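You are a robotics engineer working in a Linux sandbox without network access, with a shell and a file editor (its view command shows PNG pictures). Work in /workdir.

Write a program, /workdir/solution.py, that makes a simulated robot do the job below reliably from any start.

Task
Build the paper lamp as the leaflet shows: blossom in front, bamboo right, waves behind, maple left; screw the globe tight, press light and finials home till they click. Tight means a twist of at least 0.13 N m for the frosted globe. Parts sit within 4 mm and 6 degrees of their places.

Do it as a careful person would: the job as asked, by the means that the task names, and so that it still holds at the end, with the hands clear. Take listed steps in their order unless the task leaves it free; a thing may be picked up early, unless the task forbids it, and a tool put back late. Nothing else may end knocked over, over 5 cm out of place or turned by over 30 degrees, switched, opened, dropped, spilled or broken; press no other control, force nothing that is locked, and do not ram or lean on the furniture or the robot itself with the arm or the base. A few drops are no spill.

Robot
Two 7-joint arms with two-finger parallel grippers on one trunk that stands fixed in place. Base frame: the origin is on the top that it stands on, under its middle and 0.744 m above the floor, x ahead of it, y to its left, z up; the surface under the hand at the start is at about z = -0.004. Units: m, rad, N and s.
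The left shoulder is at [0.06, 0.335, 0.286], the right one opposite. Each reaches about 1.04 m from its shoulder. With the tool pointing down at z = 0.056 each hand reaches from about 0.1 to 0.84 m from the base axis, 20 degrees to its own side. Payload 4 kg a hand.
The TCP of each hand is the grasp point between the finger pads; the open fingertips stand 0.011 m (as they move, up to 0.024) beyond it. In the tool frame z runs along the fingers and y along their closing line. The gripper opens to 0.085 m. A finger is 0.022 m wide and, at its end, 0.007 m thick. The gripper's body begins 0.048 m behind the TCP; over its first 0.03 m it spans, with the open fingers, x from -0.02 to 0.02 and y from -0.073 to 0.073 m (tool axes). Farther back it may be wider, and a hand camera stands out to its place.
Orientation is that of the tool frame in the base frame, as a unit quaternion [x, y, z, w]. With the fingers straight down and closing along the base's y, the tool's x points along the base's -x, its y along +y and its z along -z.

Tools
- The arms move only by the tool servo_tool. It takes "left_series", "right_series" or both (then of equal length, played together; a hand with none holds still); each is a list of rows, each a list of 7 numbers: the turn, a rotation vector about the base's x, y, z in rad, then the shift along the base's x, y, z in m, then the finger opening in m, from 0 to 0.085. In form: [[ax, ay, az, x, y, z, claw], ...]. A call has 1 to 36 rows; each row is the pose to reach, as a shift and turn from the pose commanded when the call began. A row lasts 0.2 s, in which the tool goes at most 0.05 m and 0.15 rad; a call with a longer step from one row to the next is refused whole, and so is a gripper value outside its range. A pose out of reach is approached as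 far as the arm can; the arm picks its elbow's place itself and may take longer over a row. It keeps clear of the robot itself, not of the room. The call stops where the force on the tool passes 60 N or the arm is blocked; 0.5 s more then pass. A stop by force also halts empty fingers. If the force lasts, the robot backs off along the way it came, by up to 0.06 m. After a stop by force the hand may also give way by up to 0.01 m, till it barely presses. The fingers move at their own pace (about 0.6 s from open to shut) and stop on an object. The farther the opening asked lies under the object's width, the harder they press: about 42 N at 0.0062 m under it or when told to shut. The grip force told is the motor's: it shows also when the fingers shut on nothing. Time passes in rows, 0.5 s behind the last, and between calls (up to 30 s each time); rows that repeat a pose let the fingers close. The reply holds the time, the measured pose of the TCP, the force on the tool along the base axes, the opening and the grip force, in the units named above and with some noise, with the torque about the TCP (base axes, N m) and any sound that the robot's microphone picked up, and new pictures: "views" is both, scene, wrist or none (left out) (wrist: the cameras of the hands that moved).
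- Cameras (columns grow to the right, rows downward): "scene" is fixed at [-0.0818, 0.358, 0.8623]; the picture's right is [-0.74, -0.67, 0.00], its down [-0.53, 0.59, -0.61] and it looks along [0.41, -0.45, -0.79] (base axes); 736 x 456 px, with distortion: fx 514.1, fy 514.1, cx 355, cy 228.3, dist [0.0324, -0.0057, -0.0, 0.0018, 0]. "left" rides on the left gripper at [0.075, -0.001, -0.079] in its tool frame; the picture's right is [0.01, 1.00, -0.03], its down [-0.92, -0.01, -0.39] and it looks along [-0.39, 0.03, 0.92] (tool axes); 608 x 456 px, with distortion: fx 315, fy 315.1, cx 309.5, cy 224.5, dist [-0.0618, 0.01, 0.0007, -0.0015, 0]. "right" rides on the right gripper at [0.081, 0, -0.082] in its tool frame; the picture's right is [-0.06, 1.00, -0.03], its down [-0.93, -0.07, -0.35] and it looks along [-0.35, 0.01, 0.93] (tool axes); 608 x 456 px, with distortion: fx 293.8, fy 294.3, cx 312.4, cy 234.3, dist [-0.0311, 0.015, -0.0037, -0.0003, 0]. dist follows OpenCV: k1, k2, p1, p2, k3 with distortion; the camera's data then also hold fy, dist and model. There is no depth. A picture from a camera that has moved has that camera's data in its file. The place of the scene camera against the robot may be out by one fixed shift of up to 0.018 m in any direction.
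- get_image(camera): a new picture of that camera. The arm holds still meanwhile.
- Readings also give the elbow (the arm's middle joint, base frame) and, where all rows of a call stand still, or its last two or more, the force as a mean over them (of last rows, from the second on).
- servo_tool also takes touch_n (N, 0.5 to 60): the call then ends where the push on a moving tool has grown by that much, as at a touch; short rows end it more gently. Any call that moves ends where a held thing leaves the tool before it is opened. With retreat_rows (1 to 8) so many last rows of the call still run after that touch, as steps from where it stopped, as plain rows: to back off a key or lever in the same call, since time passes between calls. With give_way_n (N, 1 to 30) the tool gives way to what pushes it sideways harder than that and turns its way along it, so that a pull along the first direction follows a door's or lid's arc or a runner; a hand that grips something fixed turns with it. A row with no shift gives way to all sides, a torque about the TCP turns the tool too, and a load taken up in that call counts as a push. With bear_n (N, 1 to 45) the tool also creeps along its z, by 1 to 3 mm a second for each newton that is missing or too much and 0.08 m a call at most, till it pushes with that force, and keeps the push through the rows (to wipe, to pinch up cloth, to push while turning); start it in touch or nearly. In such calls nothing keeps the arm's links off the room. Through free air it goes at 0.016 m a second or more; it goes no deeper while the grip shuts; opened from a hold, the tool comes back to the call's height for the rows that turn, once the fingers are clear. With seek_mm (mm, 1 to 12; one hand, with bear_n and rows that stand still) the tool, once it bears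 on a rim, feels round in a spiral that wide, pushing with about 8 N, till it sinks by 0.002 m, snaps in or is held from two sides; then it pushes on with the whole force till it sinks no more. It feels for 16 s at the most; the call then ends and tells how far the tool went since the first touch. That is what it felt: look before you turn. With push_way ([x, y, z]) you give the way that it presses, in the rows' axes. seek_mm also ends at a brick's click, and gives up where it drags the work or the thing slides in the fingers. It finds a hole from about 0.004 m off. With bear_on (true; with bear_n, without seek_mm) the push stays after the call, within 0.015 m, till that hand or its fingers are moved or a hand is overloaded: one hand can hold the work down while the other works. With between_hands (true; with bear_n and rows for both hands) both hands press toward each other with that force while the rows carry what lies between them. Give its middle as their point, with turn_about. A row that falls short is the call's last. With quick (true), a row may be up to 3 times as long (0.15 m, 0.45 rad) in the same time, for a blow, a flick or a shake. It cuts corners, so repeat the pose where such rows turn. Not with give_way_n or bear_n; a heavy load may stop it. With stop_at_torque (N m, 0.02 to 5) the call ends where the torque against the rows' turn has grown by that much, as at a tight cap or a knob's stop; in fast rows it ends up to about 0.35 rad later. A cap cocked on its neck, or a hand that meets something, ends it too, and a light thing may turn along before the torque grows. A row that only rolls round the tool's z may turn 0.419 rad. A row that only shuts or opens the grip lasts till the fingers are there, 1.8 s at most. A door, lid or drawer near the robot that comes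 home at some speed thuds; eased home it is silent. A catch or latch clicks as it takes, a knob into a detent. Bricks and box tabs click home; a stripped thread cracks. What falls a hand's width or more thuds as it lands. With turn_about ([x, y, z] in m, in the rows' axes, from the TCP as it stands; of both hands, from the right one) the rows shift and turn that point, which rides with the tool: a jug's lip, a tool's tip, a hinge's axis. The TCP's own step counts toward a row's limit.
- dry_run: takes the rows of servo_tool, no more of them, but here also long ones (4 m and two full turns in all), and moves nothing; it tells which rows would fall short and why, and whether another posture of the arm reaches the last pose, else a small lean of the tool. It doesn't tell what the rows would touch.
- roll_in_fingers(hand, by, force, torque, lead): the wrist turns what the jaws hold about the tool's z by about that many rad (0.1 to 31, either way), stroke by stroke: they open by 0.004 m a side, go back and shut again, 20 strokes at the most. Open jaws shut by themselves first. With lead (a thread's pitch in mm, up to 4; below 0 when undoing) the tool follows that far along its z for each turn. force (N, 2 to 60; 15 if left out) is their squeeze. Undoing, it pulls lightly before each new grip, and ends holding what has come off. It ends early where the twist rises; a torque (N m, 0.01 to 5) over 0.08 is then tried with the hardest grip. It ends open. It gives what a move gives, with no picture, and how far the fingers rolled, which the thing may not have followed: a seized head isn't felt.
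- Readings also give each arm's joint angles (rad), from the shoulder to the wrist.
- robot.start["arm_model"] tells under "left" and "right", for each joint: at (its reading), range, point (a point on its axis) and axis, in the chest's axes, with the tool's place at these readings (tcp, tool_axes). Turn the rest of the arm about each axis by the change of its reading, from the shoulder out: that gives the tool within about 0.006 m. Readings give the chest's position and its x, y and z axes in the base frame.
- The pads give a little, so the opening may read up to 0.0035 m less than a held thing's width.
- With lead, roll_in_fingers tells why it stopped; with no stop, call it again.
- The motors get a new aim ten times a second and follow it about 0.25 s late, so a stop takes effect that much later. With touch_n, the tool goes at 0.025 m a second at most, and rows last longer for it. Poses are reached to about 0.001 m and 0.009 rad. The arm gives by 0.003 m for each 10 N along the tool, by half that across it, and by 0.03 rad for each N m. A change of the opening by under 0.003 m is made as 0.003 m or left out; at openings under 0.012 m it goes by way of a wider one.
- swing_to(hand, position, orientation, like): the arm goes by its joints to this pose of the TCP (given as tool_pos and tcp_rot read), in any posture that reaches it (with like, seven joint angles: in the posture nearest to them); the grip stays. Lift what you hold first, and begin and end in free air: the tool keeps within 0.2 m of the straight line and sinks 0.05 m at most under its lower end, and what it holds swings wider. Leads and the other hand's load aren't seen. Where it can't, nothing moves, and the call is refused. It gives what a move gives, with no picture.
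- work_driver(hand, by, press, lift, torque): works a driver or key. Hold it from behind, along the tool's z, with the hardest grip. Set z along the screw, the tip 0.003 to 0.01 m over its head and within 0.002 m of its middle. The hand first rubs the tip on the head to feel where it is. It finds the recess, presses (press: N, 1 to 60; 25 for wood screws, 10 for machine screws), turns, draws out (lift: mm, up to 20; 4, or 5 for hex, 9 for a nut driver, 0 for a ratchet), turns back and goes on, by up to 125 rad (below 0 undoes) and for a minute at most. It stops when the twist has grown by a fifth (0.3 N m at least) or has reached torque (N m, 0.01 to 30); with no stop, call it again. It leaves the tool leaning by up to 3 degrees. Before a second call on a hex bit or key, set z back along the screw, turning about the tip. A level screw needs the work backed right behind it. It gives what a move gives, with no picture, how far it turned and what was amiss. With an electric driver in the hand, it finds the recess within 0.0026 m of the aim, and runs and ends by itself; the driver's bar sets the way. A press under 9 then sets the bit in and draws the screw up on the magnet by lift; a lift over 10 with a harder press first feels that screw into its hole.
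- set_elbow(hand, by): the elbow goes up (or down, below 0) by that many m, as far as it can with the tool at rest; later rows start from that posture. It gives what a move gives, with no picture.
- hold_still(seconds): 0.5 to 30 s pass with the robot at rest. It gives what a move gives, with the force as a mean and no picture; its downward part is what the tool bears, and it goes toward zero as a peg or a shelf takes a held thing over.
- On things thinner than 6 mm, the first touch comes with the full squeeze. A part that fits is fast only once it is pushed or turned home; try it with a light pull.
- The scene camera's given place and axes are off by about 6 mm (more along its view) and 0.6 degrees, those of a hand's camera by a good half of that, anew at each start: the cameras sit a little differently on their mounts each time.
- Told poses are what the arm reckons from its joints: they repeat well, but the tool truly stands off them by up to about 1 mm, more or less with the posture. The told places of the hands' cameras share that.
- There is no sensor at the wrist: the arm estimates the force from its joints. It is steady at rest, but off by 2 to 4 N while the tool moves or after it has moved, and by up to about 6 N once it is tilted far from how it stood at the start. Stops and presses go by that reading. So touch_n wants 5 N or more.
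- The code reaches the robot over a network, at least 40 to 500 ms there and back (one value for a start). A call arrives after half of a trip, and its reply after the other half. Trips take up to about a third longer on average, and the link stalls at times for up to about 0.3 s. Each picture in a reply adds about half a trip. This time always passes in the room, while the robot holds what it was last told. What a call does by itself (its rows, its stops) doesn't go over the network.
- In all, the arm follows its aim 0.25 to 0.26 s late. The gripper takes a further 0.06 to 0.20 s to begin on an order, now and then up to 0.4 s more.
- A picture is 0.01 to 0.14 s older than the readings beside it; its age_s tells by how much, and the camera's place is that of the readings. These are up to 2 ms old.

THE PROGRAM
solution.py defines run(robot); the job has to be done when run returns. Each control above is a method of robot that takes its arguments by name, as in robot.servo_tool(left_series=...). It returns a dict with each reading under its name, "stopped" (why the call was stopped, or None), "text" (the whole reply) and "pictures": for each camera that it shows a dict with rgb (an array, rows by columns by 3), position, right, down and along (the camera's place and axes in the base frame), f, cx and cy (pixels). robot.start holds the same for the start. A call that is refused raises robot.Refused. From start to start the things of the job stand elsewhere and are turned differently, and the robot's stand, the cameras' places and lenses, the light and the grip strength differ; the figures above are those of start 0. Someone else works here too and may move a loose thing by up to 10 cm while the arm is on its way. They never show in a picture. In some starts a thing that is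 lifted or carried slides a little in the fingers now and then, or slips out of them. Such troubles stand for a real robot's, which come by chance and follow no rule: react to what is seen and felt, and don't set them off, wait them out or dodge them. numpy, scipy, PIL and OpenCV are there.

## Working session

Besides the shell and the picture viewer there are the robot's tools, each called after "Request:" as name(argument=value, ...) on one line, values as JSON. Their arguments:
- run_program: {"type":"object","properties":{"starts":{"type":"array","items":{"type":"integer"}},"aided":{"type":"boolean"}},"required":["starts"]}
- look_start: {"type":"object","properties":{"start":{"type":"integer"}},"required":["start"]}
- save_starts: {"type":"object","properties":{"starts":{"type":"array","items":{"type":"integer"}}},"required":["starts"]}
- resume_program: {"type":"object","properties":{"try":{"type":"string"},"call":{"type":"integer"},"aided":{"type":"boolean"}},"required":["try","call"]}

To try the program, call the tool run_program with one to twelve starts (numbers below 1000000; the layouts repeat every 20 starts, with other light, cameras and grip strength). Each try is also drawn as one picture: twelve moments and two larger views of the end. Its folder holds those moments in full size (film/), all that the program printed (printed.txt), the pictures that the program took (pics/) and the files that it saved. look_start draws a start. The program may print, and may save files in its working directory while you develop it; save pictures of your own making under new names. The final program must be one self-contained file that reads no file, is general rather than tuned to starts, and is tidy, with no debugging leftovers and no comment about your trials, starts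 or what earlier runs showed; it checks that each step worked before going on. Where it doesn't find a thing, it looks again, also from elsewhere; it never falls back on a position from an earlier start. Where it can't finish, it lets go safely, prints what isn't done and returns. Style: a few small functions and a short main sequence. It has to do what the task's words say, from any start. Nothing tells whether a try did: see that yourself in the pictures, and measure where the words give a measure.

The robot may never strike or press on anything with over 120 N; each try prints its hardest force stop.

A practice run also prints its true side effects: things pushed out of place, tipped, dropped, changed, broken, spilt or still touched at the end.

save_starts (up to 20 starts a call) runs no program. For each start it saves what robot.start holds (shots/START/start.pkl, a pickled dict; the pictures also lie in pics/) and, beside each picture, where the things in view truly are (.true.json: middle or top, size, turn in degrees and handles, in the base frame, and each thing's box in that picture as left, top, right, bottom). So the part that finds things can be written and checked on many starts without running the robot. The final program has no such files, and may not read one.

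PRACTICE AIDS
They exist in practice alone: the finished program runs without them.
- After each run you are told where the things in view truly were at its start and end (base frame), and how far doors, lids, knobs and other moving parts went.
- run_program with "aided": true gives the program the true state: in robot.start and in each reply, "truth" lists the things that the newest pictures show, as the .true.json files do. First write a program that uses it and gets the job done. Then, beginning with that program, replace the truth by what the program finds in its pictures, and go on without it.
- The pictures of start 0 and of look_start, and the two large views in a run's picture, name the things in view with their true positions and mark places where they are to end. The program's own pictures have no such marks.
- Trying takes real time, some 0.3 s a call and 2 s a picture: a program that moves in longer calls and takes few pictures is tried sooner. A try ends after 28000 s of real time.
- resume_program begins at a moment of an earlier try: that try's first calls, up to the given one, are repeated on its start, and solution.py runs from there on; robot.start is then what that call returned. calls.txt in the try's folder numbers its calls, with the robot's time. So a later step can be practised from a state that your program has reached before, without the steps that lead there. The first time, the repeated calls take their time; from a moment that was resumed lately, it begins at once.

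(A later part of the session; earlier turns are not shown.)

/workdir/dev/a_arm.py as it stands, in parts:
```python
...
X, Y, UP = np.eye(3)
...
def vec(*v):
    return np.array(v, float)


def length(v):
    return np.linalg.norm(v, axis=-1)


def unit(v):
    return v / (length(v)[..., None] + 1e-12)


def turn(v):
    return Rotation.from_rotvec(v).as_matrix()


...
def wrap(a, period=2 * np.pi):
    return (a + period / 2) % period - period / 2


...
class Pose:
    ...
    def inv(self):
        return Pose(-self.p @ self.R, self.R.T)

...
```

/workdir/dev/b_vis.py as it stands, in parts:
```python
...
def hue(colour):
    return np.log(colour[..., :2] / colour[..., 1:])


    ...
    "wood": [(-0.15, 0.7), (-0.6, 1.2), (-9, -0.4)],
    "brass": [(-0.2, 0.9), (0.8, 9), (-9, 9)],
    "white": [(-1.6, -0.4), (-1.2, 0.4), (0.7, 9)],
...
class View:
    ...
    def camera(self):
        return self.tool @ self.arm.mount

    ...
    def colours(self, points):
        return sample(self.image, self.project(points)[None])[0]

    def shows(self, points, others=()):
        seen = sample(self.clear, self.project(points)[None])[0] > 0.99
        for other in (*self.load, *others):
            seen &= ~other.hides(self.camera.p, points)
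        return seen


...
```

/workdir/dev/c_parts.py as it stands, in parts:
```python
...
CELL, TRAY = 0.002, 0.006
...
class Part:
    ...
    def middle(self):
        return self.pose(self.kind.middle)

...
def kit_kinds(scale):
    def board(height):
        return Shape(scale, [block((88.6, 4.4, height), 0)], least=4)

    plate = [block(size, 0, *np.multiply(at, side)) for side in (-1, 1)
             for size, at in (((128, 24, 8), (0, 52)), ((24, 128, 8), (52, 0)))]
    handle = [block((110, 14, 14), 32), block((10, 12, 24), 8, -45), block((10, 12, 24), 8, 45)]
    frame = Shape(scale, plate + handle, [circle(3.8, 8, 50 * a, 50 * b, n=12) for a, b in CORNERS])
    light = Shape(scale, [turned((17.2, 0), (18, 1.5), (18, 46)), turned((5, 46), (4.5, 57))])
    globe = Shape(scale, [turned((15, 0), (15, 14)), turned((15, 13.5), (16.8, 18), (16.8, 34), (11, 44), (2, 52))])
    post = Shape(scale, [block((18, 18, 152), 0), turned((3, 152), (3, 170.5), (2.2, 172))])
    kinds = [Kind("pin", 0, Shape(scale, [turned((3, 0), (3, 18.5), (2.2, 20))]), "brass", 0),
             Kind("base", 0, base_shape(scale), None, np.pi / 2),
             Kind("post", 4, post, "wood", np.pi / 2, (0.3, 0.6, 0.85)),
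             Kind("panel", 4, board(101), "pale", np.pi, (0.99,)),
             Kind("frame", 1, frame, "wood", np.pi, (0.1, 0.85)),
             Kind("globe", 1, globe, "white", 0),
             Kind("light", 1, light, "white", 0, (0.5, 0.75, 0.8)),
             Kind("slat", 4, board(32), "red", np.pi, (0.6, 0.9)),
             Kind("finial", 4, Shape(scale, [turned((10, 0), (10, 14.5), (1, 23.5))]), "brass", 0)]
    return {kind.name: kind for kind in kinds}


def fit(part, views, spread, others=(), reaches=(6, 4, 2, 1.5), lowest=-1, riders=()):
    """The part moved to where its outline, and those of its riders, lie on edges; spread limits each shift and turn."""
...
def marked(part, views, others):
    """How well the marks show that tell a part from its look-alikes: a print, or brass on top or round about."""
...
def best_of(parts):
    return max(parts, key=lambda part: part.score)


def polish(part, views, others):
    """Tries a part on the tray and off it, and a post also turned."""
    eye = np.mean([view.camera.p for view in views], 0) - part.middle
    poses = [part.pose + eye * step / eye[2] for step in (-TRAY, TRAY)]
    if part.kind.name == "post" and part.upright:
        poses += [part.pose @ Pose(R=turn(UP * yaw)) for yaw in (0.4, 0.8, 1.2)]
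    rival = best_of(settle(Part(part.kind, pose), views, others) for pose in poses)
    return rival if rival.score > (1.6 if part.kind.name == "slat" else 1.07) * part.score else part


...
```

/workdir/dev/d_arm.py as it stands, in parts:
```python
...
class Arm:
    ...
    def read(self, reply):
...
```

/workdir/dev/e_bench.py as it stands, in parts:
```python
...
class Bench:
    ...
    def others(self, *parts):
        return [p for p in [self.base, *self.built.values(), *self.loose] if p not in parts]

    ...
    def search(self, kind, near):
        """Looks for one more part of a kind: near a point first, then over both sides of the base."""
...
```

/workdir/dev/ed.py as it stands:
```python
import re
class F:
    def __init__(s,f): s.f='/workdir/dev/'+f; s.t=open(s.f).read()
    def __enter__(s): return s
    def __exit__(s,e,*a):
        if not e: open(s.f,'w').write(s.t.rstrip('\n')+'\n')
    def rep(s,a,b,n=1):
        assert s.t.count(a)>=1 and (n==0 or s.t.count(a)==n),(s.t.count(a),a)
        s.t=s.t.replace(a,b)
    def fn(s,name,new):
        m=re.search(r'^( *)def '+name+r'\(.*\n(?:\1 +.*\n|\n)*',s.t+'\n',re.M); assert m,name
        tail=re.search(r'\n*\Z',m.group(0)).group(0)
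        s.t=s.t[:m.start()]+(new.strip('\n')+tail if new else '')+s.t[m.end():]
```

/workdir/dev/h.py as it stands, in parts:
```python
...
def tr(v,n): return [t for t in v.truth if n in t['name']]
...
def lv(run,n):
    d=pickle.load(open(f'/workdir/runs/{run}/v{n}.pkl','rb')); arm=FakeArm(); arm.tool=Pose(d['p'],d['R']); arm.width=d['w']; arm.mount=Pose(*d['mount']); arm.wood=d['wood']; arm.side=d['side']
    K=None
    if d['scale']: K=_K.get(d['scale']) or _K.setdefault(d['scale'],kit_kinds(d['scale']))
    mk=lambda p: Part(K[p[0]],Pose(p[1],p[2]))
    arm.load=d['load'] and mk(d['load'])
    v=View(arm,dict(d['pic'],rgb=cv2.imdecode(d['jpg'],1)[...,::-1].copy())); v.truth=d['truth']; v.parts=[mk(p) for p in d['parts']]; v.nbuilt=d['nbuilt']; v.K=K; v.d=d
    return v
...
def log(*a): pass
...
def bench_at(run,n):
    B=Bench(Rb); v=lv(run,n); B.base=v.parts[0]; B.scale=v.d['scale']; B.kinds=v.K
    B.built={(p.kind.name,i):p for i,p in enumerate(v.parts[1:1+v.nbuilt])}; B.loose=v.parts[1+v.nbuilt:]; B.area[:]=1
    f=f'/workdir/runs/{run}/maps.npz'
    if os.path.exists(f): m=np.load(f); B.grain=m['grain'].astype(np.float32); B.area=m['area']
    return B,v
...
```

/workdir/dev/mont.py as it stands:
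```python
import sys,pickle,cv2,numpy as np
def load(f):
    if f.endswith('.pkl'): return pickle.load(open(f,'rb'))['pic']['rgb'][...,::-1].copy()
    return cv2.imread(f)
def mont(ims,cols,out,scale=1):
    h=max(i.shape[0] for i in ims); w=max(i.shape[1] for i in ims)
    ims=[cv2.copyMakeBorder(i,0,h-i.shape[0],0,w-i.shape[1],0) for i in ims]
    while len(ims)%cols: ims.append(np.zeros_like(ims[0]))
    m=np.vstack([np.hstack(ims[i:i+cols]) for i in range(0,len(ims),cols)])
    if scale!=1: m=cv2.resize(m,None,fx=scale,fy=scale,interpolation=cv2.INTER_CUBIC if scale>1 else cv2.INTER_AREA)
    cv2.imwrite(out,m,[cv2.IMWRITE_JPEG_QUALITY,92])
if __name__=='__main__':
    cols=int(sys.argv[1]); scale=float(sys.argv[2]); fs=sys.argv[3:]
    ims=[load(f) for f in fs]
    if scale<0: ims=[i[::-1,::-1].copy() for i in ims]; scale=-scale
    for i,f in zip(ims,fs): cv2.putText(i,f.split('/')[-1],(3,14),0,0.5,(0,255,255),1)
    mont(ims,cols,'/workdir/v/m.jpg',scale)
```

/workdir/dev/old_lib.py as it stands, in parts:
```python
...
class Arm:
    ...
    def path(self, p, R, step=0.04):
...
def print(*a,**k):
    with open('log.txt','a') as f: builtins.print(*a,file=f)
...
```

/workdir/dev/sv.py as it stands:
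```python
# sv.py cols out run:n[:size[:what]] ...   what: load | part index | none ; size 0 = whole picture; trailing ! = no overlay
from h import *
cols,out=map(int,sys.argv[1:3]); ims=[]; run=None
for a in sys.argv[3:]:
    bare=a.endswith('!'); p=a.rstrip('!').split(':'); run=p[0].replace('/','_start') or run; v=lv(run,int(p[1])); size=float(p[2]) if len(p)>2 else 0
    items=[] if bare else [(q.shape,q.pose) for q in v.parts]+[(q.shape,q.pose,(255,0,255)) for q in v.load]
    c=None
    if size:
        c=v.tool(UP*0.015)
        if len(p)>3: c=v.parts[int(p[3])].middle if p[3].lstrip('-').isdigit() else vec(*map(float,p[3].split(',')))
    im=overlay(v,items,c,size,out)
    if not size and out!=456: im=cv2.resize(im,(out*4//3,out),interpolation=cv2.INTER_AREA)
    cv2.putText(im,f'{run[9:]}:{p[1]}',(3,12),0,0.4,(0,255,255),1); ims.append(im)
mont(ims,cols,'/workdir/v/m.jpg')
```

View /workdir/v/m.jpg

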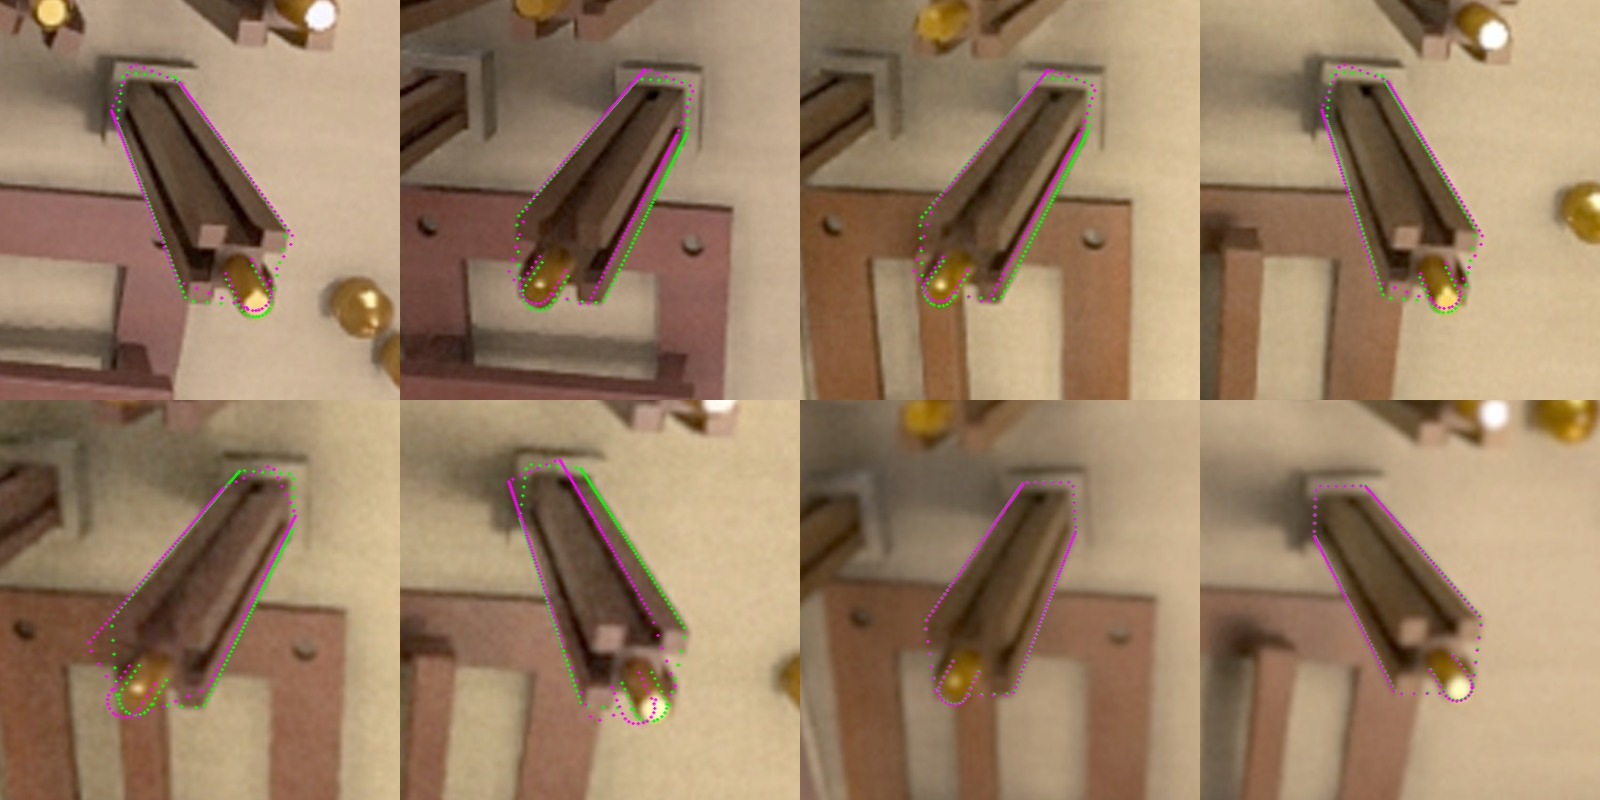

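```bash
cd /workdir/dev; cat > t_yaw.py <<'E'
from h import *
import re
def groove_score(post, views, others, offs=(-5.5,-1,1,5.5), lo=0.3):
    ring = turn(np.outer(np.radians(np.arange(0, 360, 2)), UP))
    local = vec(*itertools.product([9], offs, range(35, 140, 10))) * post.shape.scale / 1000
    points, score = post.pose(local @ ring.transpose(0, 2, 1)).reshape(-1, 3), 0
    for view in views:
        tone = np.log(view.colours(points).sum(1)).reshape(180, len(offs), -1)
        seen = view.shows(points, others).reshape(180, len(offs), -1).all(1)
        dip = np.clip(np.minimum(tone[:, 0], tone[:, -1]) - tone[:, 1:-1].mean(1), -0.4, 0.4)
        facing = ring[:, :, 0] @ unit(post.pose.inv(view.camera.p) * (1, 1, 0))
        score = score + ((dip * seen).sum(1) * np.clip((facing - lo)*4, 0, 1)).reshape(4, 45).sum(0)
    return score
if __name__=='__main__':
  cases=[]
  for d in sorted(glob.glob('../runs/01[78]_*')):
    run=os.path.basename(d); L=open(d+'/log.txt').read()
    n0=int(re.findall(r'#(\d+) notice post',L)[0]); B,v=bench_at(run,n0+1); sv=[lv(run,n) for n in range(n0-6,n0+1)]; sv=[x for x in sv if x.arm.side=='left']
    for x in sv: x.arm.mount=sv[-1].arm.mount; x.arm.wood=sv[-1].arm.wood
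    def te(p,vs):
        T=[t for x in vs for t in tr(x,'post')]; t=min(T,key=lambda t:length(p.middle-t['centre']))
        return wrap(t['yaw']-np.degrees(np.arctan2(p.pose.R[1,0],p.pose.R[0,0])),90)
    for p in B.loose:
        if p.kind.name=='post': cases.append(('survey',run,p,sv,B.others(p),te(p,sv)))
    m=re.search(r'#(\d+) PLAN post \[(\S+) (\S+).*?#(\d+) refit post',L,re.S)
    if m:
        n=int(m[4]); vs=[lv(run,k) for k in range(int(m[1])+1,n+1)]; B,v=bench_at(run,n)
        for p in B.loose:
            if p.kind.name=='post' and p.upright:
                own=length(p.middle[:2]-(float(m[2]),float(m[3])))<.01
                cases.append(('pair' if own else 'others',run,p,vs,B.others(p),te(p,sv)))
                if own: cases.append(('close',run,p,[lv(run,n+1)],B.others(p),te(p,sv))); cases.append(('three',run,p,vs+[lv(run,n+1)],B.others(p),te(p,sv)))
  for kw in (dict(),dict(offs=(-5.5,0,5.5)),dict(offs=(-5,-1.7,0,1.7,5)),dict(lo=0.5),dict(lo=0.15)):
    print(kw); R={}
    for tag,run,p,vs,o,t in cases:
        s=groove_score(p,vs,o,**kw); R.setdefault(tag,[]).append(int(round(wrap(2*np.argmax(s)-t,90))))
    for k,e in R.items(): print('  ',k,np.round(np.sqrt(np.mean(np.square(e))),1),sorted(e,key=abs)[-8:])
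E
OPENBLAS_NUM_THREADS=1 python3 t_yaw.py
```

```text
{}
   survey 4.7 [7, 7, 7, -7, 7, -7, -9, 10]
   others 4.5 [-5, -6, -6, -7, -8, 9, -9, -18]
   pair 5.0 [3, 3, -3, 3, -4, 8, -9, -13]
   close 8.4 [2, 3, 3, 6, 10, -10, 16, -23]
   three 5.6 [3, 3, 3, -4, 8, -9, 10, -13]
{'offs': (-5.5, 0, 5.5)}
   survey 4.8 [7, 7, 7, -7, -8, -9, -9, 10]
   others 4.5 [-5, -6, -6, -6, -7, 9, 11, -18]
   pair 4.7 [-2, 3, -3, 3, -4, 8, -9, -11]
   close 8.5 [2, 3, 3, 6, 10, -12, 16, -23]
   three 5.3 [-2, 3, 3, -4, 8, -9, 10, -11]
{'offs': (-5, -1.7, 0, 1.7, 5)}
   survey 4.4 [6, 7, -7, -7, -7, 7, 7, -9]
   others 4.7 [-6, -6, -7, -7, -8, 9, -11, -18]
   pair 5.8 [3, -3, 3, -4, 7, 8, -11, -15]
   close 8.0 [2, 3, 3, 6, 10, -10, 16, -21]
   three 5.9 [3, -3, 3, -4, 7, 8, -11, -15]
{'lo': 0.5}
   survey 6.3 [10, -10, 10, 10, -10, 10, 11, 11]
   others 7.1 [-10, 11, 11, -12, -12, -12, -13, -18]
   pair 8.2 [8, 8, -9, -9, 9, -10, -13, -13]
   close 8.9 [2, -3, 5, -8, -10, 14, 16, -23]
   three 8.3 [8, 8, -9, -9, 10, -10, -13, -13]
{'lo': 0.15}
   survey 4.4 [7, -8, -8, 9, 10, 10, 11, 12]
   others 6.0 [-8, -9, -9, -11, -11, -13, -16, -18]
   pair 5.8 [3, -3, -3, -4, -4, 8, -9, -17]
   close 5.4 [1, 1, 1, 2, 4, -8, -11, -15]
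   three 5.7 [-3, -4, 4, -4, -7, 8, -9, -15]
```

```bash
cd /workdir/dev; cat > /tmp/y2.py <<'E'
import sys; sys.path.insert(0,'/workdir/dev')
from h import *
import re
rows=[]; H=[]
for d in sorted(glob.glob('../runs/018_*')):
    run=os.path.basename(d); L=open(d+'/log.txt').read()
    n0=int(re.findall(r'#(\d+) notice post',L)[0]); B,v=bench_at(run,n0+1)
    n1=int(re.findall(r'#(\d+) refit post',L)[1])
    for n in list(range(n0-2,n0+1))+[n1-2,n1-1,n1]:
        v=lv(run,n)
        for p in B.loose:
            if p.kind.name!='post': continue
            T=tr(v,'post')
            if not T: continue
            t=min(T,key=lambda t:length(p.middle-t['centre']))
            if length(p.middle-t['centre'])>.004: continue
            for k in range(4):
                P=Pose(p.pose.p,turn(UP*(np.radians(t['yaw'])+k*np.pi/2))); e=P.inv(v.camera.p)-X*.009; a=np.degrees(np.arctan2(e[1],e[0]))
                if abs(a)>75 or length(e[:2])<.04 or length(e)>.42: continue
                loc=vec(*itertools.product([9],np.arange(-8,8.1,1)*np.sign(a),range(60,140,10)))*B.scale/1000
                ok=v.shows(P(loc),B.others(p)).reshape(17,-1).all(0)
                if ok.sum()<4: continue
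                c=v.colours(P(loc)).reshape(17,-1,3)[:,ok]; t_=np.log(c.sum(-1)).mean(1); rows.append((abs(a),t_-t_[[2,3,13,14]].mean()))
                f=c[[2,3,13,14]].mean((0,1)); H.append([*(hue(f)-v.arm.wood),np.log(f[1]/v.level)])
print('y (toward eye +):',np.arange(-8,9))
for lo in range(0,75,10):
    r=np.array([t for a,t in rows if lo<=a<lo+10]); print(lo,len(r),r.mean(0))
print(np.percentile(H,[1,5,25,50,75,95,99],axis=0).T)
E
OPENBLAS_NUM_THREADS=1 python3 /tmp/y2.py
```

```text
y (toward eye +): [-8 -7 -6 -5 -4 -3 -2 -1  0  1  2  3  4  5  6  7  8]
0 24 [ 0.52  0.1   0.   -0.02 -0.07 -0.27 -0.68 -1.08 -1.25 -1.17 -0.82 -0.38 -0.11 -0.01  0.02  0.06  0.32]
10 41 [ 0.5   0.13  0.03  0.03 -0.01 -0.24 -0.72 -1.16 -1.28 -1.19 -0.83 -0.37 -0.13 -0.04 -0.01  0.02  0.2 ]
20 38 [ 0.5   0.17  0.06  0.03 -0.04 -0.32 -0.88 -1.24 -1.13 -0.91 -0.63 -0.34 -0.16 -0.07 -0.03  0.    0.09]
30 54 [ 0.64  0.24  0.09  0.05 -0.06 -0.37 -0.95 -1.37 -1.26 -0.9  -0.56 -0.32 -0.17 -0.09 -0.05 -0.01  0.11]
40 24 [ 0.63  0.3   0.11  0.02 -0.08 -0.37 -0.93 -1.5  -1.63 -1.25 -0.72 -0.32 -0.14 -0.08 -0.05 -0.02  0.01]
50 30 [ 0.46  0.23  0.08 -0.02 -0.17 -0.45 -0.89 -1.4  -1.68 -1.47 -0.94 -0.45 -0.17 -0.05 -0.01 -0.02 -0.07]
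60 49 [ 0.36  0.25  0.12 -0.03 -0.22 -0.46 -0.76 -1.03 -1.13 -0.98 -0.69 -0.39 -0.19 -0.07 -0.02 -0.03 -0.1 ]
70 17 [ 0.24  0.22  0.18  0.08 -0.05 -0.21 -0.38 -0.53 -0.62 -0.6  -0.5  -0.38 -0.25 -0.16 -0.1  -0.08 -0.1 ]
[[-0.44 -0.37 -0.23 -0.1   0.06  0.26  0.35]
 [-0.16 -0.09  0.05  0.17  0.31  0.65  0.76]
 [-3.29 -2.82 -2.41 -2.03 -1.42 -0.79 -0.44]]
```

```bash
cd /workdir/dev; python3 - <<'E'
from ed import F
with F('t_yaw.py') as f:
    f.rep("offs=(-5.5,-1,1,5.5), lo=0.3)","offs=(-5,0,5), lo=0.3)")
    f.rep("-0.4, 0.4)","-2, 2)")
    f.rep("(dict(),dict(offs=(-5.5,0,5.5)),dict(offs=(-5,-1.7,0,1.7,5)),dict(lo=0.5),dict(lo=0.15))","(dict(),dict(offs=(-4,0,4)),dict(offs=(-5,-1,1,5)),dict(lo=0.15),dict(lo=0.05))")
E
OPENBLAS_NUM_THREADS=1 python3 t_yaw.py
```

```text
{}
   survey 2.1 [3, 3, 4, 4, 5, -5, 6, -7]
   others 5.0 [-6, -7, -7, -8, -8, -9, 9, -16]
   pair 5.8 [-2, -2, 3, -3, -3, 4, -9, -19]
   close 6.4 [-5, -5, 6, 6, -6, -8, -10, -15]
   three 5.7 [2, -2, -3, 4, 4, -5, -6, -19]
{'offs': (-4, 0, 4)}
   survey 1.9 [3, 3, -3, -3, 4, 4, 5, -7]
   others 4.9 [-6, -7, -7, -8, -8, -9, 9, -16]
   pair 5.6 [2, -2, -2, 3, -3, 4, -7, -19]
   close 5.0 [-4, 4, -4, -5, 6, 6, -8, -11]
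   three 5.2 [2, 2, -2, -3, 4, -5, -6, -17]
{'offs': (-5, -1, 1, 5)}
   survey 1.8 [3, 3, 3, -3, 3, 3, 4, -7]
   others 4.0 [-5, -5, -6, -6, -7, 7, -8, -14]
   pair 5.9 [-2, -3, 3, -3, 5, 6, -7, -19]
   close 4.4 [-2, 2, 2, 4, -4, 6, -6, -13]
   three 5.1 [2, -2, -3, 3, 4, -4, -5, -17]
{'lo': 0.15}
   survey 1.9 [-3, 3, 3, 3, 4, 5, 6, -7]
   others 5.0 [-7, -7, 7, -7, -7, -8, -14, -16]
   pair 5.9 [3, -3, -3, 4, 4, -4, -9, -19]
   close 6.1 [4, -5, -5, 6, -6, -8, -10, -15]
   three 5.7 [2, -2, -3, 4, 4, -5, -6, -19]
{'lo': 0.05}
   survey 1.8 [-3, 3, 3, 3, 3, 4, 6, -7]
   others 5.0 [-7, -7, 7, -7, -7, -8, -14, -16]
   pair 6.0 [2, -2, -3, -3, 4, -4, -5, -21]
   close 4.5 [-4, -4, -4, 4, -4, -5, -9, -10]
   three 5.6 [2, 2, -2, -3, -4, -5, -6, -19]
```

```bash
cd /workdir/dev; python3 - <<'E'
from ed import F
with F('b_vis.py') as f:
    f.rep('''    "brass":''','''    "shaded wood": [(-0.45, 0.7), (-0.6, 1.2), (-9, -0.6)],
    "brass":''')
with F('c_parts.py') as f:
    f.rep('''post, "wood", np.pi / 2''','''post, "shaded wood", np.pi / 2''')
    f.fn('settle','''def squared(post, views, others):
    """The post turned so that the dark lines of its grooves lie in the middles of its faces."""
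    turns = turn(np.outer(np.radians(np.arange(360)), UP))
    across = vec(*itertools.product([9], (-4.5, 0, 4.5), range(35, 140, 13))) * post.shape.scale / 1000
    points, score = post.pose(across @ turns.transpose(0, 2, 1)).reshape(-1, 3), 0
    for view in views:
        tone = np.log(view.colours(points).sum(1)).reshape(360, 3, -1)
        dip = (np.minimum(tone[:, 0], tone[:, 2]) - tone[:, 1]) * view.shows(points, others).reshape(360, 3, -1).all(1)
        facing = turns[:, :, 0] @ unit(post.pose.inv(view.camera.p) * (1, 1, 0))
        score = score + (dip.sum(1) * np.clip(4 * facing - 1, 0, 1)).reshape(4, 90).sum(0)
    return Part(post.kind, post.pose @ Pose(R=turns[np.argmax(score)]))


def settle(part, views, others):
    """Fits a part that rests on the top, perhaps with its foot in a holder."""
    name = part.kind.name
    height, tilt = 0.002 if name == "finial" else 0.0004, 0.005 if name in ("panel", "finial") else 0.001
    spread, lowest = (0.01, 0.01, height, tilt, tilt), 0.016 if part.upright and name in ("post", "slat", "panel") else -1
    part = fit(part, views, (*spread, 0.3), others, lowest=lowest)
    for _ in range(2 * (name == "post" and part.upright)):
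        part = fit(squared(part, views, others), views, (*spread, 0), others, (4, 1.5), lowest)
    part.score *= marked(part, views, others)
    return part
''')
    f.fn('polish','''def polish(part, views, others):
    """Tries a part on the tray and off it."""
    eye = np.mean([view.camera.p for view in views], 0) - part.middle
    rival = best_of(settle(Part(part.kind, part.pose + eye * step / eye[2]), views, others) for step in (-TRAY, TRAY))
    return rival if rival.score > (1.6 if part.kind.name in ("slat", "post") else 1.07) * part.score else part
''')
s=open('t_yaw.py').read()
s=s[:s.index("  for kw in")]+'''  rng=np.random.default_rng(0); R={}; t0=time.time()
  for tag,run,p,vs,o,t in cases:
    if tag=='close': continue
    if tag=='survey': vs=sorted(vs,key=lambda v:length(v.camera.p-p.middle))[:5]
    T=min([t for x in vs for t in tr(x,'post')],key=lambda t:length(p.middle-t['centre']))
    for k in range(2):
        q=settle(Part(p.kind,p.pose@Pose(k*rng.normal(0,.002,3)*(1,1,0),turn(UP*k*rng.uniform(0,1.57)))),vs,o)
        R.setdefault((tag,k),[]).append((wrap(T['yaw']-np.degrees(np.arctan2(q.pose.R[1,0],q.pose.R[0,0])),90),1000*length((q.middle-T['centre'])[:2]),q.score))
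  for k,e in R.items():
    e=np.array(e); print(k,len(e),'yaw',np.sort(abs(e[:,0]))[-6:].round(),'rms',e[:,0].std().round(1),'pos',np.sort(e[:,1])[-4:],'score',np.percentile(e[:,2],[0,10,50]))
  print(time.time()-t0)
'''
open('t_yaw.py','w').write(s)
E
OPENBLAS_NUM_THREADS=1 python3 t_yaw.py
```

```text
('survey', 0) 72 yaw [3. 3. 3. 3. 3. 3.] rms 1.2 pos [1.43 1.49 1.5  1.79] score [0.31 0.5  0.56]
('survey', 1) 72 yaw [ 4. 15. 16. 24. 29. 39.] rms 7.0 pos [1.5  1.79 3.37 3.7 ] score [0.15 0.48 0.55]
('others', 0) 45 yaw [ 6.  7.  7.  7.  9. 28.] rms 5.3 pos [3.23 4.31 4.43 5.99] score [0.13 0.23 0.46]
('others', 1) 45 yaw [10. 13. 20. 21. 24. 41.] rms 9.1 pos [5.21 5.23 5.97 8.09] score [0.07 0.12 0.45]
('pair', 0) 15 yaw [1. 1. 2. 5. 7. 8.] rms 3.2 pos [0.77 0.81 1.   1.31] score [0.44 0.47 0.53]
('pair', 1) 15 yaw [ 3.  4.  9.  9. 10. 11.] rms 5.4 pos [0.98 1.06 1.29 4.14] score [0.44 0.45 0.52]
('three', 0) 15 yaw [2. 3. 4. 6. 7. 8.] rms 3.4 pos [0.78 0.99 1.   2.65] score [0.46 0.47 0.53]
('three', 1) 15 yaw [ 4.  5.  6.  8.  9. 13.] rms 4.3 pos [1.29 2.21 2.36 2.65] score [0.4  0.45 0.52]
62.57052540779114
```

```bash
cd /workdir; for s in 11 104; do echo == $s; dev/lg 018/$s | awk '/STEP \(.post/{f=1} f' | grep -vE 'swing|base|STATE' | head -44 | grep -vE 'TOUCH|sink|lower'; done; dev/lg 018/10 | awk '/STEP \(.frame/{f=1} f' | grep -vE 'swing|base|STATE' | head -24;  dev/lg 018/10 | awk '$1>1160 && $1<1224' | grep -vE 'swing|base|STATE'
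```

```text
== 11
438 #36 STEP ('post', 0)
438 #36 PLAN post [.375 -.049 .085] 1.879 right [.0 .0 -1.0] .000 -> [.297 -.257 .011]
466 #38 refit post .324 [.577 .521 .049] .346 [2.9 -.0 -.1] True err[.1 .8 .9]
469 #39 refit post .381 [.106 -.053 .098] .357 [1.4 -1.6 -.1] True err[.2 .7 1.0]
490 #41   load post [-1.5 .0 -.0] err[.3 .2 1.1] tilt1
502 #41    > r [.296 -.257 .141] F [.7 -.5 2.1] went: [-.0024, -.0004, -.0188]|STOP it sank and bears again, or is held from two sides
511 #43 BUILT post [.500 .476 .461 .437] [.243 -.446 .186] err[1.3 .4 .2] cpu 21.777
511 #43 STEP ('post', 1)
511 #43 PLAN post [.349 -.014 .085] 1.901 right [.0 .0 -1.0] .000 -> [.313 -.163 .011]
519 #45 refit post .020 [-2.3 -.6 .0] .001 [25.5 22.3 5.9] True err[-96.2 -17.6 .9]
519 #45 MISHAP the post was not where it had been
519 #45 STEP ('post', 1)
597 #57 notice post [.447 -.049 .085] True .165 err[-.1 .0 .8]
597 #57 PLAN post [.446 -.045 .084] 2.087 right [.0 .0 -1.0] .000 -> [.313 -.163 .011]
625 #59 refit post .333 [.9 -4.8 .0] .337 [1.5 -5.0 .3] True err[.329 -.553 .434]
628 #60 refit post .300 [-.467 -.073 .125] .304 [-.484 -.101 .466] True err[-.137 -.625 .559]
649 #62   load post [-4.0 .0 1.5] err[-2.3 .3 .9] tilt1
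663 #64 BUILT post [.512 .485 .475 .430] [.309 -.107 .144] err[.155 .199 .139] cpu 26.242
663 #64 STEP ('post', 2)
663 #64 PLAN post [.444 .007 .085] 2.160 left [.0 .0 -1.0] .000 -> [.204 -.242 .011]
675 #66 refit post .154 [-2.1 -2.1 -.0] .069 [-8.7 -17.2 .1] True err[3.5 9.2 .6]
675 #66 MISHAP the post was not where it had been
675 #66 STEP ('post', 2)
702 #70 notice post [.437 -.003 .085] True .436 err[-.6 .6 .7]
702 #70 PLAN post [.437 -.003 .085] 2.169 left [.0 .0 -1.0] .000 -> [.204 -.242 .011]
723 #72 refit post .449 [-.9 .1 .1] .451 [-1.0 .1 .1] True err[-1.5 .7 .8]
726 #73 refit post .426 [-.276 .449 .070] .428 [.8 .2 -.1] True err[-1.8 1.1 .9]
742 #74 RETRY the left hand did not get where it should
749 #75 RETRY the left hand did not get where it should
755 #76 RETRY the left hand did not get where it should
761 #77 RETRY the left hand did not get where it should
761 #77 MISHAP the left hand did not get where it should
761 #77 STEP ('post', 2)
767 #78   load post [.5 .0 -2.0] err[-17.2 -7.7 -4.7] tilt26
776 #78 PLAN post [.437 -.006 .093] 2.293 left [.0 .0 -1.0] .000 -> [.204 -.242 .011]
== 104
344 #34 STEP ('post', 0)
344 #34 PLAN post [.333 .132 .092] 1.568 left [.0 .0 -1.0] .000 -> [.280 -.107 .011]
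365 #36 refit post .427 [.7 -.5 .0] .415 [.192 .623 -.599] True err[.9 -.8 .4]
367 #37 refit post .428 [-.4 1.0 .1] .433 [-.4 1.0 -.3] True err[.467 .198 .549]
385 #39   load post [-.499 .000 .501] err[.4 .1 1.2]
396 #41 BUILT post [.470 .488 .458 .434] [-.095 -.005 .586] err[.336 -.536 .298] cpu 20.323
396 #41 STEP ('post', 1)
396 #41 PLAN post [.338 .075 .092] 1.712 left [.0 .0 -1.0] .000 -> [.275 -.003 .011]
402 #43 refit post .477 [.028 .400 .172] .481 [.024 .403 .015] True err[.224 .101 .228]
404 #44 refit post .537 [-.105 .078 .166] .536 [-.096 .079 .120] True err[.119 .179 .395]
418 #46   load post [-.498 .000 .502] err[.380 .131 .695]
429 #48 BUILT post [.491 .490 .457 .439] [.083 .179 .696] err[-.062 -.493 .339] cpu 21.843
429 #48 STEP ('post', 2)
429 #48 PLAN post [.411 .138 .093] 1.787 left [.0 .0 -1.0] .000 -> [.178 -.113 .011]
435 #50 refit post .412 [1.1 -.2 .0] .402 [1.2 -.2 -.5] True err[.7 -1.1 .5]
437 #51 refit post .428 [.066 .073 .076] .448 [-.7 1.1 -.4] True err[.8 -1.0 .6]
444 #51 MISHAP the fingers missed the post
444 #51 STEP ('post', 2)
463 #55 notice post [.411 .139 .093] True .594 err[-.286 -.463 .585]
463 #55 PLAN post [.411 .139 .093] 1.792 left [.0 .0 -1.0] .000 -> [.178 -.113 .011]
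471 #57 refit post .432 [.691 -.649 .067] .417 [.7 -.7 -.5] True err[.4 -1.1 .7]
473 #58 refit post .434 [-.041 .296 .051] .441 [-.142 .540 -.433] True err[.4 -.8 .7]
491 #59    > l [.183 -.120 .235] F [-.9 .7 -.2] heard: thud|stops so far: 1, the hardest at 72 N|STOP the force on the tool passed its limit at 72 N (the readings are from after the stop)
491 #59 RETRY the left hand did not get where it should
492 #59    > l [.182 -.120 .371] F [-.1 .9 -1.7] stops so far: 1, the hardest at 72 N
493 #59    > l [.216 -.116 .368] F [-.6 2.2 1.1] stops so far: 1, the hardest at 72 N
495 #60    > l [.184 -.122 .232] F [1.2 .1 -.9] stops so far: 2, the hardest at 72 N|STOP the force on the tool passed its limit at 68 N (the readings are from after the stop)
495 #60 RETRY the left hand did not get where it should
497 #60    > l [.184 -.122 .371] F [-.5 1.6 -1.6] stops so far: 2, the hardest at 72 N
498 #60    > l [.217 -.118 .370] F [-1.0 .4 .3] stops so far: 2, the hardest at 72 N
500 #61    > l [.187 -.122 .230] F [-.9 3.2 2.1] stops so far: 3, the hardest at 72 N|STOP the force on the tool passed its limit at 64 N (the readings are from after the stop)
500 #61 RETRY the left hand did not get where it should
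502 #61    > l [.187 -.122 .370] F [.8 1.9 .6] stops so far: 3, the hardest at 72 N
503 #61    > l [.220 -.118 .369] F [-1.2 1.2 .4] stops so far: 3, the hardest at 72 N
505 #62    > l [.185 -.121 .229] F [-.9 2.5 4.0] stops so far: 4, the hardest at 72 N|STOP the force on the tool passed its limit at 64 N (the readings are from after the stop)
505 #62 RETRY the left hand did not get where it should
505 #62 MISHAP the left hand did not get where it should
505 #62 STEP ('post', 2)
983 #126 STEP ('frame', 0)
983 #126 PLAN frame [.343 .248 .031] 1.563 left [.0 .0 -1.0] .000 -> [.295 -.068 .179]
994 #128 refit frame .448 [.325 -.498 .180] .447 [.334 -.522 .224] True err[-.430 -.056 .694]
998 #129 refit frame .450 [.171 .074 -.066] .451 [.165 .080 -.143] True err[-.259 .018 .628]
1012 #131   load frame [-1.5 .0 -2.0] err[.9 -.3 .5]
1012 #131   pin 0 .413 [.6 1.2 .0]
1012 #131   pin 1 .435 [-1.1 1.2 .0]
1012 #131   pin 2 .147 [.5 1.1 -.0]
1012 #131   pin 3 .273 [-3.0 1.0 .1]
1017 #131   sink [1.2 -.2 -6.9]
1019 #131    > l [.295 -.070 .234] F [-2.3 1.4 -2.9] TOUCH
1019 #131   lower [.9 -.7 4.4]
1019 #131 RETRY the frame did not bear where it should
1023 #133   load frame [-.0 .0 -1.0] err[.1 1.0 2.0]
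1023 #133   pin 0 .384 [-.088 .366 .003]
1023 #133   pin 1 .525 [-.4 1.2 .0]
1023 #133   pin 2 .148 [-.082 -.607 .006]
1023 #133   pin 3 .260 [2.1 -2.0 -.1]
1028 #133   sink [.0 .5 -7.3]
1029 #133    > l [.296 -.071 .234] F [-.8 .2 -3.3] TOUCH
1029 #133   lower [.2 .1 4.9]
1029 #133 RETRY the frame did not bear where it should
1034 #135   load frame [.0 .0 -1.0] err[-.1 1.0 2.1]
1034 #135   pin 0 .444 [-.3 .8 .0]
1173 #155   load frame [-1.5 .0 -.5] err[.7 .1 1.0]
1173 #155   pin 0 .441 [.079 .393 .006]
1173 #155   pin 1 .455 [-.5 1.0 .0]
1173 #155   pin 2 .220 [.030 -.023 -.005]
1173 #155   pin 3 .239 [-.3 .9 .0]
1178 #155   sink [-.6 -.2 -6.6]
1180 #155    > l [.295 -.069 .234] F [-.9 -.9 -2.4] TOUCH
1180 #155   lower [-.1 -.5 3.0]
1185 #157 BUILT frame [.293 .295 .177 .136] [-.3 .6 1.5] err[.1 -.9 -1.6] cpu 45.292
1185 #157 STEP ('finial', 0)
1185 #157 PLAN finial [.252 .078 .018] 8.222 left [.0 .0 -1.0] .000 -> [.363 -.104 .187]
1195 #159 refit finial .600 [.544 .389 .357] .587 [.545 .491 .672] True -
1197 #160 refit finial .589 [-.066 -.096 .491] .577 [-.2 .0 .8] True -
1212 #162   load finial [-.5 .0 1.5] -
1212 #162   pin 0 .159 [-.381 -.524 .027]
1216 #162   sink [.3 -.1 -7.1]
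1217 #162    > l [.364 -.104 .213] F [.2 .6 -1.0] heard: snap|TOUCH
1217 #162   lower [.6 -.6 2.3]
1217 #162   finial [.6 -.6 2.3]
1223 #164 BUILT finial [.332 .267 .170 .112] [-.413 .552 .284] - cpu 47.746
1223 #164 STEP ('finial', 1)
1223 #164 PLAN finial [.203 .039 .018] 9.071 left [.0 .0 -1.0] .000 -> [.331 -.001 .187]
```

```bash
cd /workdir; dev/lg 018/3 'RETRY|MISHAP|BUILT (fr|pan|sl)'; dev/lg 018/3 | awk '/STEP \(.frame/{f=1} f' | grep -vE 'swing|base|STATE' | head -34; for s in 2 3 4 5 7 8 9 10 11 104; do echo -n "$s: "; dev/lg 018/$s '   globe' ; dev/lg 018/$s | awk '/STEP \(.post/{exit} 1' | grep -E 'MISHAP|RETRY'; done
```

```text
713 #77 BUILT slat [.201 .211 .177 .146] [-.126 -.003 .086] err[.5 -.4 1.0] cpu 31.071
760 #84 BUILT slat [.305 .216 .110 .115] [.007 -.336 -.108] err[-2.0 .1 1.1] cpu 32.481
812 #91 BUILT slat [.414 .357 .241 .212] [.052 .001 -.055] err[-.3 -.1 1.1] cpu 33.968
902 #102 BUILT slat [.368 .262 .176 .167] [-.001 .060 -.235] err[-1.5 .2 1.1] cpu 35.981
947 #109 BUILT panel [.454 .343 .340 .306] [.7 -.0 -.1] err[-1.0 -.3 .5] cpu 36.899
993 #116 BUILT panel [.361 .277 .272 .269] [.094 .503 .457] err[-1.5 -.5 .5] cpu 37.697
1039 #123 BUILT panel [.399 .281 .281 .279] [.046 .385 -.101] err[.8 -.3 .5] cpu 38.427
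1085 #130 BUILT panel [.387 .282 .278 .259] [.412 -.418 .161] err[-1.3 .3 .5] cpu 39.158
1126 #137 BUILT frame [.406 .405 .241 .115] [-.2 -.3 1.0] err[-.1 1.1 -1.6] cpu 41.792
1182 #147 MISHAP the fingers met something beside the finial
1215 #154 MISHAP the fingers met something beside the finial
1248 #161 MISHAP the fingers met something beside the finial
1281 #168 MISHAP the fingers met something beside the finial
1314 #175 MISHAP the fingers met something beside the finial
1347 #182 MISHAP the fingers met something beside the finial
1085 #130 STEP ('frame', 0)
1085 #130 PLAN frame [.477 .223 .031] 2.011 left [.0 .0 -1.0] .000 -> [.331 -.070 .176]
1096 #132 refit frame .447 [.353 .170 -.045] .447 [.359 .170 -.174] True err[-1.0 .2 1.0]
1099 #133 refit frame .452 [.017 .141 -.047] .450 [.028 .137 -.108] True err[-1.0 .3 1.0]
1114 #135   load frame [-.5 .0 1.0] err[-.496 .284 .271]
1114 #135   pin 0 .600 [.3 1.2 .0]
1114 #135   pin 1 .409 [-.6 .9 .0]
1114 #135   pin 2 .201 [.018 .181 -.006]
1114 #135   pin 3 .251 [-.203 -.246 -.000]
1118 #135   sink [-.4 .3 -6.6]
1120 #135    > l [.332 -.070 .230] F [-2.3 .6 1.6] TOUCH
1120 #135   lower [.9 -.8 1.9]
1126 #137 BUILT frame [.406 .405 .241 .115] [-.2 -.3 1.0] err[-.1 1.1 -1.6] cpu 41.792
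1126 #137 STEP ('finial', 0)
1126 #137 PLAN finial [.300 .080 .019] 8.394 left [.0 .0 -1.0] .000 -> [.386 -.121 .185]
1136 #139 refit finial .585 [-.527 -.117 -.077] .563 [-.495 -.056 .255] True -
1139 #140 refit finial .576 [.189 .049 -.669] .588 [.2 -.2 -1.2] True -
1153 #142   load finial [.000 .000 .000] -
1153 #142   pin 0 .251 [1.5 -.2 -.0]
1157 #142   sink [-.3 -.1 -7.6]
1159 #142    > l [.386 -.123 .211] F [-1.2 .8 3.1] TOUCH
1159 #142   lower [.3 -1.7 2.2]
1161 #142    > l [.387 -.125 .210] F [-3.0 4.4 25.2] heard: snap
1161 #142   press 25 [387.1 -125.3 209.6] [-3.0 4.4 25.2]
1161 #142   finial [1.6 -3.4 .7]
1168 #144 BUILT finial [.295 .174 .102 .095] [.8 -.7 -.1] - cpu 44.308
1168 #144 STEP ('finial', 1)
1168 #144 PLAN finial [.390 .068 .019] 9.202 left [.0 .0 -1.0] .000 -> [.382 -.015 .185]
1175 #146 refit finial .590 [-.244 -.078 .082] .594 [-.249 -.153 -.194] True -
1177 #147 refit finial .596 [.2 -.1 -1.1] .606 [.2 -.2 -1.3] True -
1182 #147    > l [.390 .069 .040] F [-.1 1.2 3.0] TOUCH
1182 #147 MISHAP the fingers met something beside the finial
1182 #147 STEP ('finial', 1)
1202 #151 notice finial [.390 .068 .019] True .584 -
2: 455 #36   globe [1.9 -.2 .5] .130 .140
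3: 462 #40   globe [-.6 -.1 3.2] .180 .180
4: 506 #43   globe [-.5 -.6 3.4] .090 .120
177 #26 MISHAP the fingers missed the globe
5: 378 #36   globe [.6 -.1 1.9] .190 .170
7: 393 #36   globe [1.0 .1 2.4] .330 .350
8: 386 #34   globe [.5 .5 2.4] .210 .220
9: 430 #38   globe [.8 -.0 3.0] .100 .090
132 #19 MISHAP the fingers met something beside the light
10: 368 #36   globe [-.5 -.2 1.3] .190 .200
11: 427 #34   globe [-.6 .8 4.5] .330 .430
104: 338 #32   globe [1.2 1.1 3.9] .350 .480
```

```bash
cd /workdir; for s in 2 4 9 7 11; do echo == $s; dev/lg 018/$s | awk '/load globe/{o=""} {o=o"\n"$0} /BUILT globe/{print o; exit}' | grep -v swing; done; cd dev; python3 - <<'E'
from h import *
for s,a,b in ((2,36,38),(4,43,45),(9,38,40),(7,36,38),(11,34,36),(104,32,34),(3,40,42),(5,36,38),(8,34,36),(10,36,38)):
    o=[]
    for n in (a,b):
        v=lv(f'018_start{s}',n); o.append([(t['name'][-5:],t['yaw']) for t in v.truth if any(k in t['name'] for k in('base','light','globe'))])
    print(s,o)
E
python3 sv.py 3 456 018/3:146 018/3:147 018/9:19
```

```text
== 2

316 #36   load globe [.501 .000 -.499] err[-.240 .186 .506]
320 #36    > r [.259 -.101 .094] F [1.5 .9 1.5] TOUCH
320 #36   sink [.0 -.4 -4.5]
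385 #36    > r [.258 -.100 .089] F [1.5 1.2 1.0] fingers rolled: 16.005|strokes: 6
416 #36    > r [.259 -.101 .088] F [1.0 .0 .9] fingers rolled: 4.992|strokes: 3
446 #36    > r [.260 -.102 .088] F [-.2 .9 .9] fingers rolled: 3.002|strokes: 4
455 #36   globe [1.9 -.2 .5] .130 .140
479 #38   base .592 [.060 -.067 .028] err[-.2 .4 1.2]
479 #38 BUILT globe [.601 .511 .284 .218] [.7 -.7 .1] err[-.229 .401 -.182] tilt1 cpu 19.417
== 4

377 #43   load globe [.000 .000 .000] err[.1 .7 1.0] tilt1
382 #43    > r [.227 -.058 .101] F [1.2 -.6 .4] TOUCH
382 #43   sink [.3 -.4 -5.0]
445 #43    > r [.226 -.058 .098] F [-.9 -1.0 .0] fingers rolled: 15.533|strokes: 6
476 #43    > r [.226 -.058 .098] F [.2 -.9 1.0] fingers rolled: 4.992|strokes: 3
496 #43    > r [.226 -.058 .098] F [-.2 -.8 1.1] fingers rolled: 3.002|strokes: 2
506 #43   globe [-.5 -.6 3.4] .090 .120
531 #45   base .692 [.192 -.176 .049] err[.521 .401 -.179]
531 #45 BUILT globe [.487 .461 .246 .128] [-.632 -.388 .153] err[.521 .401 -.627] tilt1 cpu 24.113
== 9

301 #38   load globe [.000 .000 .000] err[.653 -.261 .462] tilt1
305 #38    > r [.256 -.104 .087] F [.4 -.6 .8] TOUCH
305 #38   sink [-.2 -.0 -4.8]
370 #38    > r [.256 -.104 .084] F [-.300 -.100 .000] fingers rolled: 16.005|strokes: 6
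401 #38    > r [.255 -.104 .084] F [.8 -.9 -.1] fingers rolled: 4.992|strokes: 3
421 #38    > r [.256 -.104 .084] F [.6 -1.3 .7] fingers rolled: 3.002|strokes: 2
430 #38   globe [.8 -.0 3.0] .100 .090
454 #40   base .626 [.454 -.035 -.021] err[.118 .230 -.067]
454 #40 BUILT globe [.523 .500 .280 .173] [-.617 -.318 .001] err[1.1 .2 -.1] tilt1 cpu 22.814
== 7

289 #36   load globe [.000 .000 .000] err[-.1 .8 .3]
293 #36   sink [.4 -.2 -5.3]
357 #36    > l [.238 -.141 .087] F [-.200 .600 -.500] fingers rolled: 16.005|strokes: 6
385 #36    > l [.237 -.141 .087] F [-.9 1.3 -.4] fingers rolled: 3.91|strokes: 4|stopped: the twist at the wrist rose to the torque asked for
393 #36   globe [1.0 .1 2.4] .330 .350
402 #38   base .578 [.240 -.080 -.042] err[-.2 1.3 -.0]
402 #38 BUILT globe [.574 .484 .265 .208] [.177 .444 -.075] err[-.229 .324 -.416] tilt1 cpu 21.185
== 11

304 #34   load globe [-.0 .0 1.0] err[.8 -.2 2.8]
308 #34    > l [.258 -.203 .096] F [-1.7 .2 -2.5] TOUCH
308 #34   sink [.2 .2 -3.6]
372 #34    > l [.257 -.202 .094] F [-1.0 .7 -1.8] fingers rolled: 16.005|strokes: 6
403 #34    > l [.257 -.202 .093] F [-2.0 -.6 -.5] fingers rolled: 4.992|strokes: 3
418 #34    > l [.257 -.202 .093] F [-1.6 .2 -1.7] fingers rolled: .716|strokes: 2|stopped: the twist at the wrist rose to the torque asked for
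427 #34   globe [-.6 .8 4.5] .330 .430
438 #36   base .731 [-.023 -.145 -.030] err[-.433 .231 .304]
438 #36 BUILT globe [.586 .527 .336 .234] [-.236 .645 .152] err[.6 -.8 -.1] tilt1 cpu 19.734
2 [[(' base', -83.0), ('light', 171.0), ('globe', 180.0)], [(' base', -83.0), ('light', 13.0), ('globe', -169.0)]]
4 [[(' base', 4.0), ('light', -44.0), ('globe', -78.0)], [(' base', 4.0), ('light', 114.0), ('globe', 1.0)]]
9 [[(' base', -89.0), ('light', 71.0), ('globe', 53.0)], [(' base', -89.0), ('light', 128.0), ('globe', 104.0)]]
7 [[(' base', -76.0), ('light', 20.0), ('globe', -84.0)], [(' base', -84.0), ('light', 1.0), ('globe', -168.0)]]
11 [[(' base', -98.0), ('light', 14.0), ('globe', -47.0)], [(' base', -99.0), ('light', 6.0), ('globe', 124.0)]]
104 [[(' base', 4.0), ('light', 167.0), ('globe', 115.0)], [(' base', 4.0), ('light', 157.0), ('globe', 19.0)]]
3 [[(' base', -89.0), ('light', -8.0), ('globe', 53.0)], [(' base', -89.0), ('light', -27.0), ('globe', -3.0)]]
5 [[(' base', -88.0), ('light', -133.0), ('globe', 40.0)], [(' base', -88.0), ('light', -152.0), ('globe', 75.0)]]
8 [[(' base', -163.0), ('light', -108.0), ('globe', 68.0)], [(' base', -163.0), ('light', -132.0), ('globe', 76.0)]]
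10 [[(' base', -73.0), ('light', -166.0), ('globe', -143.0)], [(' base', -73.0), ('light', 176.0), ('globe', -49.0)]]
```

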